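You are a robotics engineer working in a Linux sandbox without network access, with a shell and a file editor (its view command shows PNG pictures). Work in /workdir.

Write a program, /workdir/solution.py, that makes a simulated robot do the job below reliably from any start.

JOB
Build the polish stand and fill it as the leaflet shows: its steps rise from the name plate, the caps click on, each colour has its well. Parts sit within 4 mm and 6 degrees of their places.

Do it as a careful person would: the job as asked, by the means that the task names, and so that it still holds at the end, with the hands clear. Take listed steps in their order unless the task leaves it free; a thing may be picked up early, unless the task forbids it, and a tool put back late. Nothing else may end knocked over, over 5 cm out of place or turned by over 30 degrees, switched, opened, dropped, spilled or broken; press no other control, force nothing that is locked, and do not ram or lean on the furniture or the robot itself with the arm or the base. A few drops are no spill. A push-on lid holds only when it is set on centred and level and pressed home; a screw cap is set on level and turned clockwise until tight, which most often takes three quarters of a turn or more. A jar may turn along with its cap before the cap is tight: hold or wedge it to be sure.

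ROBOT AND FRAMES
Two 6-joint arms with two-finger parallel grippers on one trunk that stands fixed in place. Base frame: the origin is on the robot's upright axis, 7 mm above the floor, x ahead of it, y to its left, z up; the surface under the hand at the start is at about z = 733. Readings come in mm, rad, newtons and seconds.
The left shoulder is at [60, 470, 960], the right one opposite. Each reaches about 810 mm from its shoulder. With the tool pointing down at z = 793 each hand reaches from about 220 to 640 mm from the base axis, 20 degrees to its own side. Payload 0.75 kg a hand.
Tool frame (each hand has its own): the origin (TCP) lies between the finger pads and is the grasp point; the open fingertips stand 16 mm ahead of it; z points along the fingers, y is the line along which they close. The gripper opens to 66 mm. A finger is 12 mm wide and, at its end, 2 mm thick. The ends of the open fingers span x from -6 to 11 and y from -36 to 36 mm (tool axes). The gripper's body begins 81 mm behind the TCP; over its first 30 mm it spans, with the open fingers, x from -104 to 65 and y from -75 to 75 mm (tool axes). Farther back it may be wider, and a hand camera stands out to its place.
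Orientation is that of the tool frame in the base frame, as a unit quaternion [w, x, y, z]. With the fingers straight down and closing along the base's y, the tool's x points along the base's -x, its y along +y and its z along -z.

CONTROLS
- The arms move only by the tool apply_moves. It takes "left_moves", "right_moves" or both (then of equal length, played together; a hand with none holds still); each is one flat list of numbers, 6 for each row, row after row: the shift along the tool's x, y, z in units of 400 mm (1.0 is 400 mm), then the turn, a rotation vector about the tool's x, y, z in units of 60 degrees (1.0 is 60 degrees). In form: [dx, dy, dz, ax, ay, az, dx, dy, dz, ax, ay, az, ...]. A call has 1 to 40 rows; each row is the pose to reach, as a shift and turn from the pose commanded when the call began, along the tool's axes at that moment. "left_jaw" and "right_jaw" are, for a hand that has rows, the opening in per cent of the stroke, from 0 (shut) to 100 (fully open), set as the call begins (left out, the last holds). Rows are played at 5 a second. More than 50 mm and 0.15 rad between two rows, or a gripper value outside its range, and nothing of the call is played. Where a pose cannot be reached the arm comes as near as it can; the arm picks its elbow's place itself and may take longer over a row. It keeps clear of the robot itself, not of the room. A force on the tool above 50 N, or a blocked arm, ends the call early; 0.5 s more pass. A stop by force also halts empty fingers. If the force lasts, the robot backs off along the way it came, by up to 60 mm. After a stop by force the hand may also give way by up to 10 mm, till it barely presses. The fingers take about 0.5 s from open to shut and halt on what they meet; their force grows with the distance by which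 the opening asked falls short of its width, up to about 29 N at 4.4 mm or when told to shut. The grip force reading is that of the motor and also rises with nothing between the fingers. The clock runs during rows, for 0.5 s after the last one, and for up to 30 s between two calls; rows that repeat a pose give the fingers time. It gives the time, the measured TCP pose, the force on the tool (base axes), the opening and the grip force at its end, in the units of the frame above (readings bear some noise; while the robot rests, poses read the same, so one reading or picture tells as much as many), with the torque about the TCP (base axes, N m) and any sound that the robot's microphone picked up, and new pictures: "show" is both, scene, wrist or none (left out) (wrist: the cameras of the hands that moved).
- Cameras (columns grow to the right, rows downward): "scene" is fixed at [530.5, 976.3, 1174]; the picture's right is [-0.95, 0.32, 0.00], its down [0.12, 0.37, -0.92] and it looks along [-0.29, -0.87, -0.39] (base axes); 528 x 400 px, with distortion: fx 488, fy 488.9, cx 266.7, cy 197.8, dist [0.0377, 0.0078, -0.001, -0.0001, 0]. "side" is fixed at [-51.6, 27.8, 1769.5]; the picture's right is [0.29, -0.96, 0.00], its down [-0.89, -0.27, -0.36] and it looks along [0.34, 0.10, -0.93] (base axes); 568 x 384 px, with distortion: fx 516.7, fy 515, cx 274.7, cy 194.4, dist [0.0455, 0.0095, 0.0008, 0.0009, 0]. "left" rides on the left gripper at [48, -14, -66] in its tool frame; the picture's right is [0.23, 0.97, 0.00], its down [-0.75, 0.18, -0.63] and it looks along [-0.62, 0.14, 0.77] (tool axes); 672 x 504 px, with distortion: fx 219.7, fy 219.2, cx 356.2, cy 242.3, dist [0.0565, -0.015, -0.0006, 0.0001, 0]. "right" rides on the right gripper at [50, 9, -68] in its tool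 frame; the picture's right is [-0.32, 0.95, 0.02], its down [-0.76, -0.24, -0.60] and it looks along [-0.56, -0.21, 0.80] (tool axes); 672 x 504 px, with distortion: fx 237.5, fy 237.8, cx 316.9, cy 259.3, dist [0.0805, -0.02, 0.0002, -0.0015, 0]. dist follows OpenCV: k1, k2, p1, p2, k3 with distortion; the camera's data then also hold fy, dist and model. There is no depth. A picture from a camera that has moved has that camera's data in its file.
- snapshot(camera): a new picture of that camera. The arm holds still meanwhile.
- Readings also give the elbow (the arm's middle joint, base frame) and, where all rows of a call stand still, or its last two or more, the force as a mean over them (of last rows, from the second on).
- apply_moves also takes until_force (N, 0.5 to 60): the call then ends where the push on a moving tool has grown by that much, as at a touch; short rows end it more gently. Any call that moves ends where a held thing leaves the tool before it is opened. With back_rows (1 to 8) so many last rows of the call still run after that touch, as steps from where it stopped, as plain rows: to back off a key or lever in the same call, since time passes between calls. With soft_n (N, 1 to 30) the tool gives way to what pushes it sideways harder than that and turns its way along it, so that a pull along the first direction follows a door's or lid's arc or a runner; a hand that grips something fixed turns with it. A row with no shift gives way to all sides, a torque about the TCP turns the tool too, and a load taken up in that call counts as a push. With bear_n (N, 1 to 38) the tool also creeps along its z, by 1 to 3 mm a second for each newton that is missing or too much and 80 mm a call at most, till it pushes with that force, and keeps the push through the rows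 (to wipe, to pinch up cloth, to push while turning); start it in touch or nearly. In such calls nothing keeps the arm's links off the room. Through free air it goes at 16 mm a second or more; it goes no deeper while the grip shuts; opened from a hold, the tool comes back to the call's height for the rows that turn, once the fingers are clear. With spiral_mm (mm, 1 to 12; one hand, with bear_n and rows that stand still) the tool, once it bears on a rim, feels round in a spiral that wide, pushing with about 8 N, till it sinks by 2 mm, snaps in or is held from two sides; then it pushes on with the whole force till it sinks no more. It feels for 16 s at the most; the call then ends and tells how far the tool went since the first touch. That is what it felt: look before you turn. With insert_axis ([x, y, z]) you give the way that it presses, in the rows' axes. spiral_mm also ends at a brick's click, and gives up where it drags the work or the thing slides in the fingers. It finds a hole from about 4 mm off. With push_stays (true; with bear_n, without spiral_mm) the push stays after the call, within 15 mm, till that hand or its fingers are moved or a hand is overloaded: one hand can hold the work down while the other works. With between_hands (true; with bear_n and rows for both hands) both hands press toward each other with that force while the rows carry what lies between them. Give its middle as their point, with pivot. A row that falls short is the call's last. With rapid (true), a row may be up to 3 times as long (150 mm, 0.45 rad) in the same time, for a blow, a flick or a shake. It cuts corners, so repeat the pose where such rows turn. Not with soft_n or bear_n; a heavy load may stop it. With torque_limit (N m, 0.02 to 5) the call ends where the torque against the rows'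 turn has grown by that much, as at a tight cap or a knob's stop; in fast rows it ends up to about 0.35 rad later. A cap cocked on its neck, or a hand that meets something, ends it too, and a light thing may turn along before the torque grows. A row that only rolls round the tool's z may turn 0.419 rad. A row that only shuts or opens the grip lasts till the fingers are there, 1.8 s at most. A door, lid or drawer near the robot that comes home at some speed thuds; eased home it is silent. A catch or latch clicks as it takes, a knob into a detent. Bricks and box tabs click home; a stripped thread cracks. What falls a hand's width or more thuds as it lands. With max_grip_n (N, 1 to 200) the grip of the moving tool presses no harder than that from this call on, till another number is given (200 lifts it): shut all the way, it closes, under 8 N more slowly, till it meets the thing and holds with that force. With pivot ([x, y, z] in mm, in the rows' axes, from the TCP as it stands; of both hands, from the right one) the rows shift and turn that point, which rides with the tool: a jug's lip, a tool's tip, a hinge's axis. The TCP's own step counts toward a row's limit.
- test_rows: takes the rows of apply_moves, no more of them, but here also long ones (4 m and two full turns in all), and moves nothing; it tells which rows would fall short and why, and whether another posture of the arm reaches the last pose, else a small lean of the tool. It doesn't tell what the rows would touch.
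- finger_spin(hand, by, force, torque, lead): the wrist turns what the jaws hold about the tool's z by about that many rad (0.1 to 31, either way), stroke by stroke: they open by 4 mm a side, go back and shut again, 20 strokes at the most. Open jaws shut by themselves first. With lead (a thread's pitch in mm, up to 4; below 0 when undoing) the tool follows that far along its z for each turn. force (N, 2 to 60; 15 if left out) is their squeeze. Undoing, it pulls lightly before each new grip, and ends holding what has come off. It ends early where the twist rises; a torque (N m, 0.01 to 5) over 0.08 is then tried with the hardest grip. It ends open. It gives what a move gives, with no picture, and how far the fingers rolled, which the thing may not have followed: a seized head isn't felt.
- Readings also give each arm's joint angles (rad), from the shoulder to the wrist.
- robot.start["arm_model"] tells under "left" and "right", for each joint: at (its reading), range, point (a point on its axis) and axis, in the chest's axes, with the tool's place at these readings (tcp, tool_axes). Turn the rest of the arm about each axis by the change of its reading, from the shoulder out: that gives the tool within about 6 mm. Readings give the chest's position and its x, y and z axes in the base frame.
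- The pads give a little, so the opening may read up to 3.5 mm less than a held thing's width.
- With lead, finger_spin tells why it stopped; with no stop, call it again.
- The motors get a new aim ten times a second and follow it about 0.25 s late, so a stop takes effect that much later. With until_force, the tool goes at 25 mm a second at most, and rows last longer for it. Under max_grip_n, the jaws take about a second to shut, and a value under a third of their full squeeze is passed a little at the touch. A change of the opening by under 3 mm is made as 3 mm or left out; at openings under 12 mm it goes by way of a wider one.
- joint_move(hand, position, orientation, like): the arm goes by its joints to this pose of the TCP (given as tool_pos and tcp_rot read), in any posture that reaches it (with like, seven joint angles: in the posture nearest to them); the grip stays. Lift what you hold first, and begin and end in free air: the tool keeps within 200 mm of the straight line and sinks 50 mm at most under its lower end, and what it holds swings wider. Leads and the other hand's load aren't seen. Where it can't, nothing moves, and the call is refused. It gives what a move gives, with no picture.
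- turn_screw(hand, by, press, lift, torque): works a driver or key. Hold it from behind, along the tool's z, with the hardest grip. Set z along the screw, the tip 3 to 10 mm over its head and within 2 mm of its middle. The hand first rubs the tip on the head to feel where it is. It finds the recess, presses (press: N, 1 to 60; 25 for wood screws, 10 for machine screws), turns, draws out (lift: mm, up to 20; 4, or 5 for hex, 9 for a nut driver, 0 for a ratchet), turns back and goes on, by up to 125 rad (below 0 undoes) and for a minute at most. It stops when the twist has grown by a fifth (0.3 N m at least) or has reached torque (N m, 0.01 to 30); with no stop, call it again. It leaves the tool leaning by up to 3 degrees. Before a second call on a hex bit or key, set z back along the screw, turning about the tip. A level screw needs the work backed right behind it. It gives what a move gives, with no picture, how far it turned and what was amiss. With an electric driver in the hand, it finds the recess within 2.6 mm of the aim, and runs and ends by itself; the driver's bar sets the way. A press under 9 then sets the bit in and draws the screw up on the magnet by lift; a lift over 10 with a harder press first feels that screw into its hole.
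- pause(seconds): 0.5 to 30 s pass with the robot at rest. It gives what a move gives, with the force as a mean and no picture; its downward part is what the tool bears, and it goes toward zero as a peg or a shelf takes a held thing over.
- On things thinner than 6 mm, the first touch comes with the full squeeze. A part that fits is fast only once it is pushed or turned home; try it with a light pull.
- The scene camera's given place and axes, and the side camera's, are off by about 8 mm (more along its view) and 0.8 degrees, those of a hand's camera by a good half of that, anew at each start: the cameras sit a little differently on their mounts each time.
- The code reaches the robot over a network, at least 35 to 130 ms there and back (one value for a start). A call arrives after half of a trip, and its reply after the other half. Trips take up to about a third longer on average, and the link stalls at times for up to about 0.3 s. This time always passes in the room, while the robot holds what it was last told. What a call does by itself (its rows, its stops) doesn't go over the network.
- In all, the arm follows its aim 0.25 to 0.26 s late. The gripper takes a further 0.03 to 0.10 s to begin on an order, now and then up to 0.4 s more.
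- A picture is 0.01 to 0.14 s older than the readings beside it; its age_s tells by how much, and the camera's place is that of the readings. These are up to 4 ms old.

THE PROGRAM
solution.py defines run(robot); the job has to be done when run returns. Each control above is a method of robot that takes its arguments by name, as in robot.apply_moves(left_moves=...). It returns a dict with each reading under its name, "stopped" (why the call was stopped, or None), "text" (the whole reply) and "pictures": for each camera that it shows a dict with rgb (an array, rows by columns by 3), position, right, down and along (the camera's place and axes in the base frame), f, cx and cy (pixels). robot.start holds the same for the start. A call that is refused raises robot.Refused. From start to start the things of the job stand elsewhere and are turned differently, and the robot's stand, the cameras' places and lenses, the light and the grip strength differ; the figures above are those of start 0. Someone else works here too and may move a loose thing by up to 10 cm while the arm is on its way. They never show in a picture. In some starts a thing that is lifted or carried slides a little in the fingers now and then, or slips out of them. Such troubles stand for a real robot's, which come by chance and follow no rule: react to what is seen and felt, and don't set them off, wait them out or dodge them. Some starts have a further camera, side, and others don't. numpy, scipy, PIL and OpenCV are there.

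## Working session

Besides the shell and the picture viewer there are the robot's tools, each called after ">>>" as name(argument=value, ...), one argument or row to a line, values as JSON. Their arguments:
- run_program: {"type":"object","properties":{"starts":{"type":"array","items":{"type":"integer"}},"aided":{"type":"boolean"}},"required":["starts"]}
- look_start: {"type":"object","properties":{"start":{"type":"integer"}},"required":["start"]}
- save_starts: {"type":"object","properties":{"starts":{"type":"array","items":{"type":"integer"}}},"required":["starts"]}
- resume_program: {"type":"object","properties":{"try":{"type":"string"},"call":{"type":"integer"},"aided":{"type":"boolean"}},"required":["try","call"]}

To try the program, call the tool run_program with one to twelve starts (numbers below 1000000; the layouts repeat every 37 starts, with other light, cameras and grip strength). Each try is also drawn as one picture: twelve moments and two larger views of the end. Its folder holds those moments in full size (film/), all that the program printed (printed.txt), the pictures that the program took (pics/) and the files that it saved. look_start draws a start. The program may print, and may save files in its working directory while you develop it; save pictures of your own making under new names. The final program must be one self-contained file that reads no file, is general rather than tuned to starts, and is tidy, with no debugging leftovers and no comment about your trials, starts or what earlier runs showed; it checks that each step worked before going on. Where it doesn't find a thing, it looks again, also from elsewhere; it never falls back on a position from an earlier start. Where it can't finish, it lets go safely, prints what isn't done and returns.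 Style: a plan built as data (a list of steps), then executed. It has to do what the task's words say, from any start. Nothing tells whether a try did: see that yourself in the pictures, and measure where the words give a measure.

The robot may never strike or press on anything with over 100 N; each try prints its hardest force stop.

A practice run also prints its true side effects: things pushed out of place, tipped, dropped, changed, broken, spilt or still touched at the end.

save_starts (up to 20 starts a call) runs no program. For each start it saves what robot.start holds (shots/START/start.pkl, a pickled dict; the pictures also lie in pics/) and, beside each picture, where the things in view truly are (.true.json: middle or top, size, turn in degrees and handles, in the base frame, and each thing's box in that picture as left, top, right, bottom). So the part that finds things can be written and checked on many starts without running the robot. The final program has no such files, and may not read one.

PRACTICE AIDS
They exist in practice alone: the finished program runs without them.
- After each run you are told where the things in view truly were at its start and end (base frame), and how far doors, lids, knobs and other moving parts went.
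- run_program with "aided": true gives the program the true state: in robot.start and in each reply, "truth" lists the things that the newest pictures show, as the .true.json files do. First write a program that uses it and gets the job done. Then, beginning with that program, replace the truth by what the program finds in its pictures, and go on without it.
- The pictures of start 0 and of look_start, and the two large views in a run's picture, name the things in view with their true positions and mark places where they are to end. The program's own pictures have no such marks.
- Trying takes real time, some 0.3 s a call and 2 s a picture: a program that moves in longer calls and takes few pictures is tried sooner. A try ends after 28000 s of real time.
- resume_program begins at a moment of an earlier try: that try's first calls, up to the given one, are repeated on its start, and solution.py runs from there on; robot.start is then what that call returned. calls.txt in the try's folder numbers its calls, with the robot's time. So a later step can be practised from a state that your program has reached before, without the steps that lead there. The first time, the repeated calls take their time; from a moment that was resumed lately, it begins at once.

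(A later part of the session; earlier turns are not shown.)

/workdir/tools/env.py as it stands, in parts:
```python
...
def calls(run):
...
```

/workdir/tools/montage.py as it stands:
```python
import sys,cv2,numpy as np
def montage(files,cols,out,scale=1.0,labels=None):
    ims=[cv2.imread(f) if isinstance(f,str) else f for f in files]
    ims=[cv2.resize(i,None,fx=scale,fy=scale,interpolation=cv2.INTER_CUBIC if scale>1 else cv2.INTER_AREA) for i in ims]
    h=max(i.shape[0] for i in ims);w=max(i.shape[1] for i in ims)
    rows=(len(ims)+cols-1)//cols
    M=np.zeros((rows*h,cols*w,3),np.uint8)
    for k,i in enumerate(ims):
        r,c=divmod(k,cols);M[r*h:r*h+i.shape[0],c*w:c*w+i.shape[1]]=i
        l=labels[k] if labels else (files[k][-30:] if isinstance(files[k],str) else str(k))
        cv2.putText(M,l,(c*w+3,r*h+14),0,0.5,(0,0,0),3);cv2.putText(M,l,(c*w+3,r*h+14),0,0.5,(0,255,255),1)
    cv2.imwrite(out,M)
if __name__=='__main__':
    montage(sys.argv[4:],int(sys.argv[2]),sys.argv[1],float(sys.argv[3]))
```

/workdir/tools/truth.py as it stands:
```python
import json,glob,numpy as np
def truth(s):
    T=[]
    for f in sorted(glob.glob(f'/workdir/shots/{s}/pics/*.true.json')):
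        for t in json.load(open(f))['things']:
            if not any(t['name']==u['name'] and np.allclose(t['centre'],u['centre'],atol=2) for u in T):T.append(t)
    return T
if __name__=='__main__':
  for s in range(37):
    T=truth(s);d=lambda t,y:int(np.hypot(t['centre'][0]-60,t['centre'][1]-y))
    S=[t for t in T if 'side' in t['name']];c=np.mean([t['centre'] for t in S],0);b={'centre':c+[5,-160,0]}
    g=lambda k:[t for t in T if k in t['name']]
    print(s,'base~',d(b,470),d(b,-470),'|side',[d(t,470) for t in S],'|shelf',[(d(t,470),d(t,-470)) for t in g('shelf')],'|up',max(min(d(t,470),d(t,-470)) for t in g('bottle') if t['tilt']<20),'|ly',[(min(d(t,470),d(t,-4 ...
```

```bash
cd /workdir && sed -n 1,200p tools/env.py | grep -n "^def \|^from\|^import" ; ls runs/023_start33/pics | sed -n 1,400p | awk -F_ '$1>=273 && $1<=312' | tr '\n' ' '; cat src/50_plan.py
```

```text
2:import os;os.environ['OMP_NUM_THREADS']=os.environ['OPENBLAS_NUM_THREADS']='1'
3:import glob,pickle,sys,time,json
6:from montage import montage
7:from truth import truth
14:def calls(run):
26:def views_of(run,upto=None):
32:def save(im,name='a'):cv2.imwrite(f'view/{name}.png',im[...,::-1])
33:def show(ims,cols,name='a',scale=1,labels=None):montage([np.ascontiguousarray(i[...,::-1]) for i in ims],cols,f'view/{name}.png',scale,labels or [str(k) for k in range(len(ims))])
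34:def plane_view(v,pose,u,w,res):
39:def ruled(v,pose,u,w,res,step=10,gamma=1):
50:def axes(p,u,w):return frame(p,np.array([u,w,np.cross(u,w)],float).T)
51:def overlay(v,parts,centre=None,radius=None,size=300,others=()):
63:def aims(run):
73:def replay(run,state=None):
83:def in_hand(run,a,b,name):
90:def events(run):
95:def motion(run,*ns):
101:def state(run,after=0):
105:def moved(run,a=0,b=10**6,limit=3):
273_left.json 273_left.png 278_left.json 278_left.png 279_left.json 279_left.png 283_left.json 283_left.png 284_left.json 284_left.png 286_right.json 286_right.png 296_left.json 296_left.png 297_left.json 297_left.png 302_left.json 302_left.png 303_left.json 303_left.png 308_left.json 308_left.png 309_left.json 309_left.png 310_left.json 310_left.png # ---------------------------------------------------------------- planning grips and ways

ROOMY = 30.0


class Grip:
    """A way to hold a part: by what point, how deep behind the fingertips, and how the hand is turned.

    With a skew the open fingers come down askew, and turn the part into line as they close.
    """

    def __init__(self, point, width, depth, yaw, lean, spin, cost, play=12, skew=0):
        self.point, self.width, self.cost = np.array(point, float), width, cost + abs(skew) / 20
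        self.play, self.skew = play, np.radians(skew)
        self.pad = FINGERTIPS - depth * Z
        self.turned = pointing((0, 0, 0), yaw, lean, spin)

    def pose(self, scale, askew=False):
        """The tool's pose in the part's axes."""
        return frame(self.point * scale) @ turn("x", self.skew * askew) @ self.turned @ frame(-self.pad)

    def opening(self, scale):
        return self.width * scale + self.play


def depth_for(drop, lean):
    """The depth at which a leaning fingertip's corner reaches so far below the gripped point."""
    lean = np.radians(abs((lean + 45) % 90 - 45))
    return (drop - 6 * np.sin(lean)) / np.cos(lean)


def awkward(lean):
    return 0.3 * (lean / 45) ** 2


def cap_grips(leans, ways):
    """Grips with each lean and each (offset from the axis, skew, play)."""
    return [Grip((offset, 0, 6.2), 15.2, depth_for(4.7, lean), 0, lean, spin,
                 awkward((lean + 45) % 90 - 45) + abs(offset) / 6, play, skew)
            for spin, lean in combinations((0, 180), leans) for offset, skew, play in ways
            if not offset or abs(lean - 90) > (30 if offset > 0 else 55)]


def bottle_grips(leans, skews):
    grips = []
    for spin, lean, skew in combinations((0, 180), leans, skews):
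        rest = {"yaw": 0, "lean": lean, "spin": spin, "play": 12 + abs(skew) / 3, "skew": skew}
        if lean <= 120:
            grips.append(Grip((0, 0, 55 - lean / 12), 15.5, 9, cost=awkward(min(lean, 45)), **rest))
        if 35 <= lean <= 150:
            grips += [Grip((0, 0, 17), 27.5, depth_for(drop, lean), cost=cost, **rest)
                      for drop, cost in ((9, 0.3), (5, 0.5)) if not (skew and drop > 5)]
    return grips


def usual_grips():
    leans = range(0, 181, 15)
    grips = {SIDE: [], SHELF: [], CAP: cap_grips(leans, [(0, 0, 12)]), BOTTLE: bottle_grips(leans, [0])}
    for spin in (0, 180):
        for lean in range(-45, 46, 15):
            grips[SIDE] += [Grip((8, 0, 48), 8, 10, 0, lean, spin, awkward(lean) + spin / 400),
                            Grip((36, 0, 72), 8, 10, 0, lean, spin, awkward(lean) + 0.1)]
            grips[SHELF] += [Grip((0, y, z), 42, depth_for(4.5, lean), 90, lean, spin,
                                  awkward(lean) + awkward(y) + z / 10 - 0.65) for y in (0, 25, 50) for z in (6.5, 9)]
            grips[SHELF].append(Grip((0, WELL_PITCH / 2, 10), 13, depth_for(4.5, lean), 0, lean, spin,
                                     awkward(lean) + 0.6, play=24))
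        for lean in (-45, -30, 30, 45):
            grips[SIDE].append(Grip((STEP, 0, 76), STEP, 7, 90, lean, spin, awkward(lean) + 0.3))
    return grips


GRIPS = usual_grips()
FINE_LEANS = np.arange(0, 181, 7.5)
SPARE_GRIPS = {CAP: cap_grips(FINE_LEANS, [(0, 0, 8), (-3, 0, 9), (3, 0, 9), (0, -15, 10), (0, 15, 10)]),
               BOTTLE: bottle_grips(FINE_LEANS, (0, -15, 15, -30, 30))}


def clearance(points, obstacles, enough=ROOMY):
    """How far each point is from the nearest obstacle, up to what is enough."""
    flat = points.reshape(-1, 3)
    x, y, z = flat.T.copy()
    gaps = np.full(len(flat), float(enough))
    for obstacle in obstacles:
        corners = obstacle.point(obstacle.kind.corners)
        low, high = corners.min(0) - enough, corners.max(0) + enough
        near = np.flatnonzero((z < high[2]) & (y > low[1]) & (y < high[1]) & (x > low[0]) & (x < high[0]))
        if len(near):
            gaps[near] = np.minimum(gaps[near], obstacle.distance(flat[near]))
    return gaps.reshape(points.shape[:-1])


def strain(arm, tools):
    """The cost of tool poses for the joints; infinite where they, or a short lift, are out of reach."""
    slack = np.min([arm.linkage.slack(arm.motor_angles(arm.linkage.angles(raised(tools, lift))))
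                    for lift in (0, 30)], 0)
    return np.where(slack > 0, 4 * np.maximum(0.42 - slack, 0) ** 2, np.inf)


def tightness(arm, tools, opening, obstacles):
    """The cost of coming down to tool poses among obstacles; infinite where the arm would touch."""
    hand = hand_points(opening, arm.mount)
    wanted = np.interp(hand[:, 2], (-72, -10), (14, 5))
    points = carry(backed(tools, [0, 18, 40]), hand) + np.outer(hand[:, 2] > 0, 4 * Z)
    forearm = carry(arm.linkage.links(arm.linkage.angles(tools))[2], FOREARM)
    gaps = clearance(points, obstacles, 14).min(0)
    room = np.minimum((gaps / wanted).min(1), clearance(forearm, obstacles, 20).min(1) / 10 - 1)
    fits = (gaps > np.interp(hand[:, 2], (-60, -15), (3.5, -1))).all(1) & (room > -0.4)
    return np.where(fits, 3 * np.maximum(1 - room, 0) ** 2 + 8 * np.maximum(0.25 - room, 0), np.inf)


def easiest(arms, tools, opening, obstacles, costs=0):
    """The arm and the one of some tool poses that suit best; None if none will do."""
    totals = np.array([strain(arm, tools) + costs + 0.3 * arm.parked for arm in arms])
    for arm, row in zip(arms, totals):
        if np.isfinite(row).any():
            row[np.isfinite(row)] += tightness(arm, tools[np.isfinite(row)], opening, obstacles)
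    arm, tool = np.unravel_index(totals.argmin(), totals.shape)
    return (arms[arm], tools[tool]) if np.isfinite(totals.min()) else None


# One carry: the part is gripped in the pose `start` and let go in the pose `end`.
Hop = namedtuple("Hop", "arm grip start end")
Route = namedtuple("Route", "part cost hops")


def cheapest_route(costs, tolls, goals):
    """The cost, and pose and grip numbers by turns, of the way from pose 0 to one of the goals."""
    totals = np.r_[0, np.full(len(costs) - 1, np.inf)]
    routes = [[0]] * len(costs)
    for _ in range(4):
        holding = totals[:, None] + costs
        sources = holding.argmin(0)
        arriving = holding.min(0) + costs + tolls[:, None]
        routes = [routes[sources[grip]] + [grip, pose] if arriving[pose, grip] < totals[pose] else routes[pose]
                  for pose, grip in enumerate(arriving.argmin(1))]
        totals = np.minimum(totals, arriving.min(1))
    goal = min(goals, key=lambda pose: totals[pose], default=None)
    return (np.inf, []) if goal is None or np.isinf(totals[goal]) else (totals[goal], routes[goal])


def grip_costs(part, arm, grip, tools, misses):
    """The cost of some tool poses of a grip, room aside. Those like earlier misses cost more."""
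    costs = np.full(tools.shape[:-2], np.inf)
    sound = (tools[..., 2, 2] < -0.2) & (abs(tools[..., 2, 1]) < 0.52)
    hand = hand_points(grip.opening(part.scale), arm.mount)
    hand = carry(part.pose @ grip.pose(part.scale, True), hand[hand[:, 2] < 5])
    if sound.any() and part.distance(hand, part.kind.hollows).min() > 3.4:
        tools = tools[sound]
        doubt = sum(np.exp(-norm((tools - miss) * [2, 2, 2, 0.05], axis=(1, 2)) ** 2) for miss in misses)
        costs[sound] = grip.cost + strain(arm, tools) + 2 * tools[:, 2, 1] ** 2 + 0.3 * (1 + tools[:, 2, 2]) + doubt
    return costs


def spare_holds(part, arms, obstacles, misses):
    """The arms and spare grips that can take a part from where it is, the better ones first."""
    offers = []
    for arm in arms:
        for grip in SPARE_GRIPS.get(part.kind, ()):
            if not (grip.skew and part.kind is BOTTLE and part.up[2] > 0.9):
                tools = part.levelled() @ part.kind.spins @ grip.pose(part.scale, True)
                offers.append((grip_costs(part, arm, grip, tools, misses), tools, arm, grip))
    for costs, tools, arm, grip in sorted(offers, key=lambda offer: offer[0].min()):
        if np.isfinite(costs.min()) and easiest([arm], tools, grip.opening(part.scale), obstacles, costs):
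            yield arm, grip


def plan_route(part, goals, rests, arms, obstacles, misses=(), coming=(), spares=0):
    """The best carries that bring a part into one of the goal poses, by way of resting poses if need be.

    Goals and rests are (pose, cost); at these the coming obstacles count too. Room for the hand
    is checked only for grips that a best route uses.
    """
    stations = [(part.levelled(), 0)] + goals + rests
    poses = np.array([pose for pose, _ in stations])[:, None] @ part.kind.spins
    tolls = 1.0 + np.array([cost for _, cost in stations])
    holds = [(arm, grip) for arm in arms for grip in GRIPS[part.kind]]
    holds += islice(spare_holds(part, arms, obstacles, misses), spares)
    first = np.arange(len(poses))[:, None] == 0
    costs = np.stack([grip_costs(part, arm, grip, poses @ grip.pose(part.scale, first), misses)
                      for arm, grip in holds], 1)
    checked = set()
    while True:
        total, route = cheapest_route(costs.min(2), tolls, range(1, 1 + len(goals)))
        hops = list(zip(route[::2], route[1::2], route[2::2]))
        uses = {(pose, hold) for start, hold, end in hops for pose in (start, end)}
        if uses <= checked:
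            return Route(part, total, [Hop(*holds[hold], *(poses[k, costs[k, hold].argmin()] for k in (start, end)))
                                       for start, hold, end in hops])
        for pose, hold in uses - checked:
            (arm, grip), spins = holds[hold], np.isfinite(costs[pose, hold])
            costs[pose, hold, spins] += tightness(arm, poses[pose, spins] @ grip.pose(part.scale, pose == 0),
                                                  grip.opening(part.scale), obstacles + list(coming) * bool(pose))
        checked |= uses
```

```bash
cd /workdir && sed -n 8,115p tools/env.py; ./py - <<'E'
from env import *
cs=calls('023_start33')
for k in range(273,316):
    c=cs[k]
    print(k,c[0] if isinstance(c,(list,tuple)) else list(c.keys()))
    break
E
```

```text
cv2.setNumThreads(1)
np.set_printoptions(precision=2,suppress=True,linewidth=200)
class Pic(dict):
    def __missing__(s,k):
        if k=='rgb':return cv2.imread(s['file'])[...,::-1]
        raise KeyError(k)
def calls(run):
    d=run if os.path.isdir(run) else 'runs/'+run;f=open(d+'/calls.pkl','rb');C=[]
    while 1:
        try:C.append(pickle.load(f))
        except Exception:break
    files={c:sorted(glob.glob(f'{d}/pics/*_{c}.png'),key=lambda x:int(os.path.basename(x).split('_')[0])) for c in('left','right','scene','side')}
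    for _,_,r in C:
        for c in r['pictures']:r['pictures'][c]=Pic(r['pictures'][c],file=files[c].pop(0) if files[c] else None)
    return C
class Fake:
    Refused=KeyError
    def __init__(s,C):s.start=C[0][2]
def views_of(run,upto=None):
    C=calls(run)[:upto];R=Fake(C);A=[Arm(R,n) for n in('left','right')];V=[]
    for i,(_,kw,r) in enumerate(C):
        for a in A:
            if i and a.name in r['pictures']:a.note(r);a.view.call=i;a.view.reply=r;V.append(a.view)
    return A,V,C
def save(im,name='a'):cv2.imwrite(f'view/{name}.png',im[...,::-1])
def show(ims,cols,name='a',scale=1,labels=None):montage([np.ascontiguousarray(i[...,::-1]) for i in ims],cols,f'view/{name}.png',scale,labels or [str(k) for k in range(len(ims))])
def plane_view(v,pose,u,w,res):
    """picture of the plane z=0 of pose; columns along x from u[0], rows along y from w[0]"""
    g=grid(np.arange(w[0],w[1],res*np.sign(w[1]-w[0])),np.arange(u[0],u[1],res*np.sign(u[1]-u[0])));P=np.concatenate([g[...,::-1],g[...,:1]*0],-1)
    uv=v.project(P@pose[:3,:3].T+origin(pose)).astype(np.float32)
    return cv2.remap(v.rgb,uv,None,cv2.INTER_CUBIC)
def ruled(v,pose,u,w,res,step=10,gamma=1):
    im=(255*(plane_view(v,pose,u,w,res)/255.)**gamma).astype(np.uint8);o=im.copy()
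    for k,r in enumerate((u,w)):
        for t in np.arange(np.ceil(min(r)/step)*step,max(r),step):
            p=int(round(abs(t-r[0])/res));cv2.line(o,(p,0)[::1-2*k],(p,3000)[::1-2*k],(0,255,255) if t else (255,0,0))
    im=cv2.addWeighted(im,.75,o,.25,0)
    for k,r in enumerate((u,w)):
        for t in np.arange(np.ceil(min(r)/step)*step,max(r),step):
            p=int(round(abs(t-r[0])/res))
            if step/res>34 or round(t/step)%2==0:cv2.putText(im,'%g'%t,(p-10,im.shape[0]-4) if k==0 else (2,p+4),0,.38,(0,0,255) if im.mean()>130 else (255,255,0))
    return im
def axes(p,u,w):return frame(p,np.array([u,w,np.cross(u,w)],float).T)
def overlay(v,parts,centre=None,radius=None,size=300,others=()):
    """crop round a point with the outlines drawn"""
    parts=parts if isinstance(parts,(list,tuple)) else [parts]
    if centre is False:c=np.array([336,252]);r=336
    else:
        centre=parts[0].middle if centre is None else np.array(centre,float);radius=radius or parts[0].kind.extent*1.15+4
        c=v.project(centre);r=np.clip(radius*v.focal[0]/max(20,(centre-v.eye)@v.pose[:3,2]),8,336)
    k=size/2/r;M=np.array([[-k,0,size/2+k*c[0]],[0,-k,size/2+k*c[1]]]);im=cv2.warpAffine(v.rgb,M,(size,size),flags=cv2.INTER_CUBIC)
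    for n,p in enumerate(parts):
        for q in v.project(p.point(outline(p,v,others)[0]))@M[:,:2].T+M[:,2]:cv2.circle(im,(q*8).astype(int),8,[(0,255,0),(255,0,0),(0,120,255)][n%3 if len(parts)<4 else 0],-1,cv2.LINE_AA,3)
    return im
exec(open('dev/common.py').read())
def aims(run):
    """per call: (n, arm name, aim angles, measured angles, rows, options)"""
    C=calls(run);A={n:Arm(Fake(C),n) for n in('left','right')};P={};out=[]
    for i,(f,kw,r) in enumerate(C):
        if f=='joint_move':n=kw['hand'];P[n]=frame(kw['position'],Rotation.from_quat(np.roll(kw['orientation'],-1)).as_matrix());m=[]
        elif f=='apply_moves':
            n='left' if 'left_moves' in kw else 'right';m=np.reshape(kw[n+'_moves'],(-1,6))*np.repeat([400,np.pi/3],3);P[n]=P[n]@nudge(np.eye(4),m[-1])
        else:continue
        a=A[n];a.note(dict(r,pictures={}));out.append((i,n,a.linkage.angles(P[n]),a.linkage.angles(a.read),len(m),r))
    return out
def replay(run,state=None):
    """worker from the run's last state, and views by call number"""
    state=state or sorted(glob.glob(f'runs/{run}/state_*.pkl'),key=os.path.getmtime)[-1]
    w=load_state(state);C=calls(run);V={}
    for i,(_,kw,r) in enumerate(C):
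        for a in w.arms:
            if i and a.name in r['pictures']:V[i]=(a,r)
    class L(dict):
        def __getitem__(s,i):a,r=dict.__getitem__(s,i);a.note(r);return a.view
    return w,L(V),C
def in_hand(run,a,b,name):
    """true centre of the nearest such thing in tool axes, per call"""
    w,V,C=replay(run)
    for i in range(a,b+1):
        f,kw,r=C[i];arm=w.arms['right_moves' in kw];arm.note(dict(r,pictures={}))
        T=[t for t in r.get('truth',[]) if name in t['name']]
        if T:t=min(T,key=lambda t:norm(t['centre']-origin(arm.tool)));print(i,'P'*bool(r['pictures']),carry(inverse(arm.tool),t['centre']).round(1),'tilt',t['tilt'],'yaw',t['yaw'],'op',arm.opening,origin(arm.tool).round(1),arm.force)
def events(run):
    f=open(f'runs/{run}/events.pkl','rb');E=[]
    while 1:
        try:E.append(pickle.load(f))
        except Exception:return E
def motion(run,*ns):
    w=load_state(sorted(glob.glob(f'runs/{run}/state_*.pkl'),key=os.path.getmtime)[0]);A={a.name:a for a in w.arms}
    for i,n,aim,meas,rows,r in aims(run):
        if i in ns:
            a=A[n];a.note(dict(r,pictures={}));H=carry(a.tool,hand_points(a.opening,a.mount));near=sorted((round(float(o.distance(H).min()),1),o.kind.name) for o in w.scene.fixtures+[w.scene.table])[:2]
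            print(i,n[0],rows,'q',np.degrees(a.angles).round(),'lag',np.degrees(aim-meas).round(1),origin(a.tool).round(),'F',a.force.round(),near,(r['stopped'] or '')[:60],[l[:200] for l in r['text'].splitlines() if ':' not in l[:22] or l.startswith('note')][:2])
def state(run,after=0):
    """the first saved state at or after a call"""
    n=min((k for k in (int(f.split('_')[-1][:-4]) for f in glob.glob(f'runs/{run}/state_[0-9]*')) if k>=after),default='end')
    return f'runs/{run}/state_{n}.pkl'
def moved(run,a=0,b=10**6,limit=3):
    """true moves of things far from the fingers, per call"""
    C=calls(run);last={}
    for i,(f,kw,r) in enumerate(C):
        for t in r.get('truth',[]):
            k=t.get('id',t['name']);p=np.array(t['centre'])
            if k in last and a<=i<=b and norm(p-last[k][1])>limit:print(last[k][0],i,t['name'],last[k][1],'->',p,'tilt',t.get('tilt'))
            last[k]=(i,p)
273 apply_moves
```

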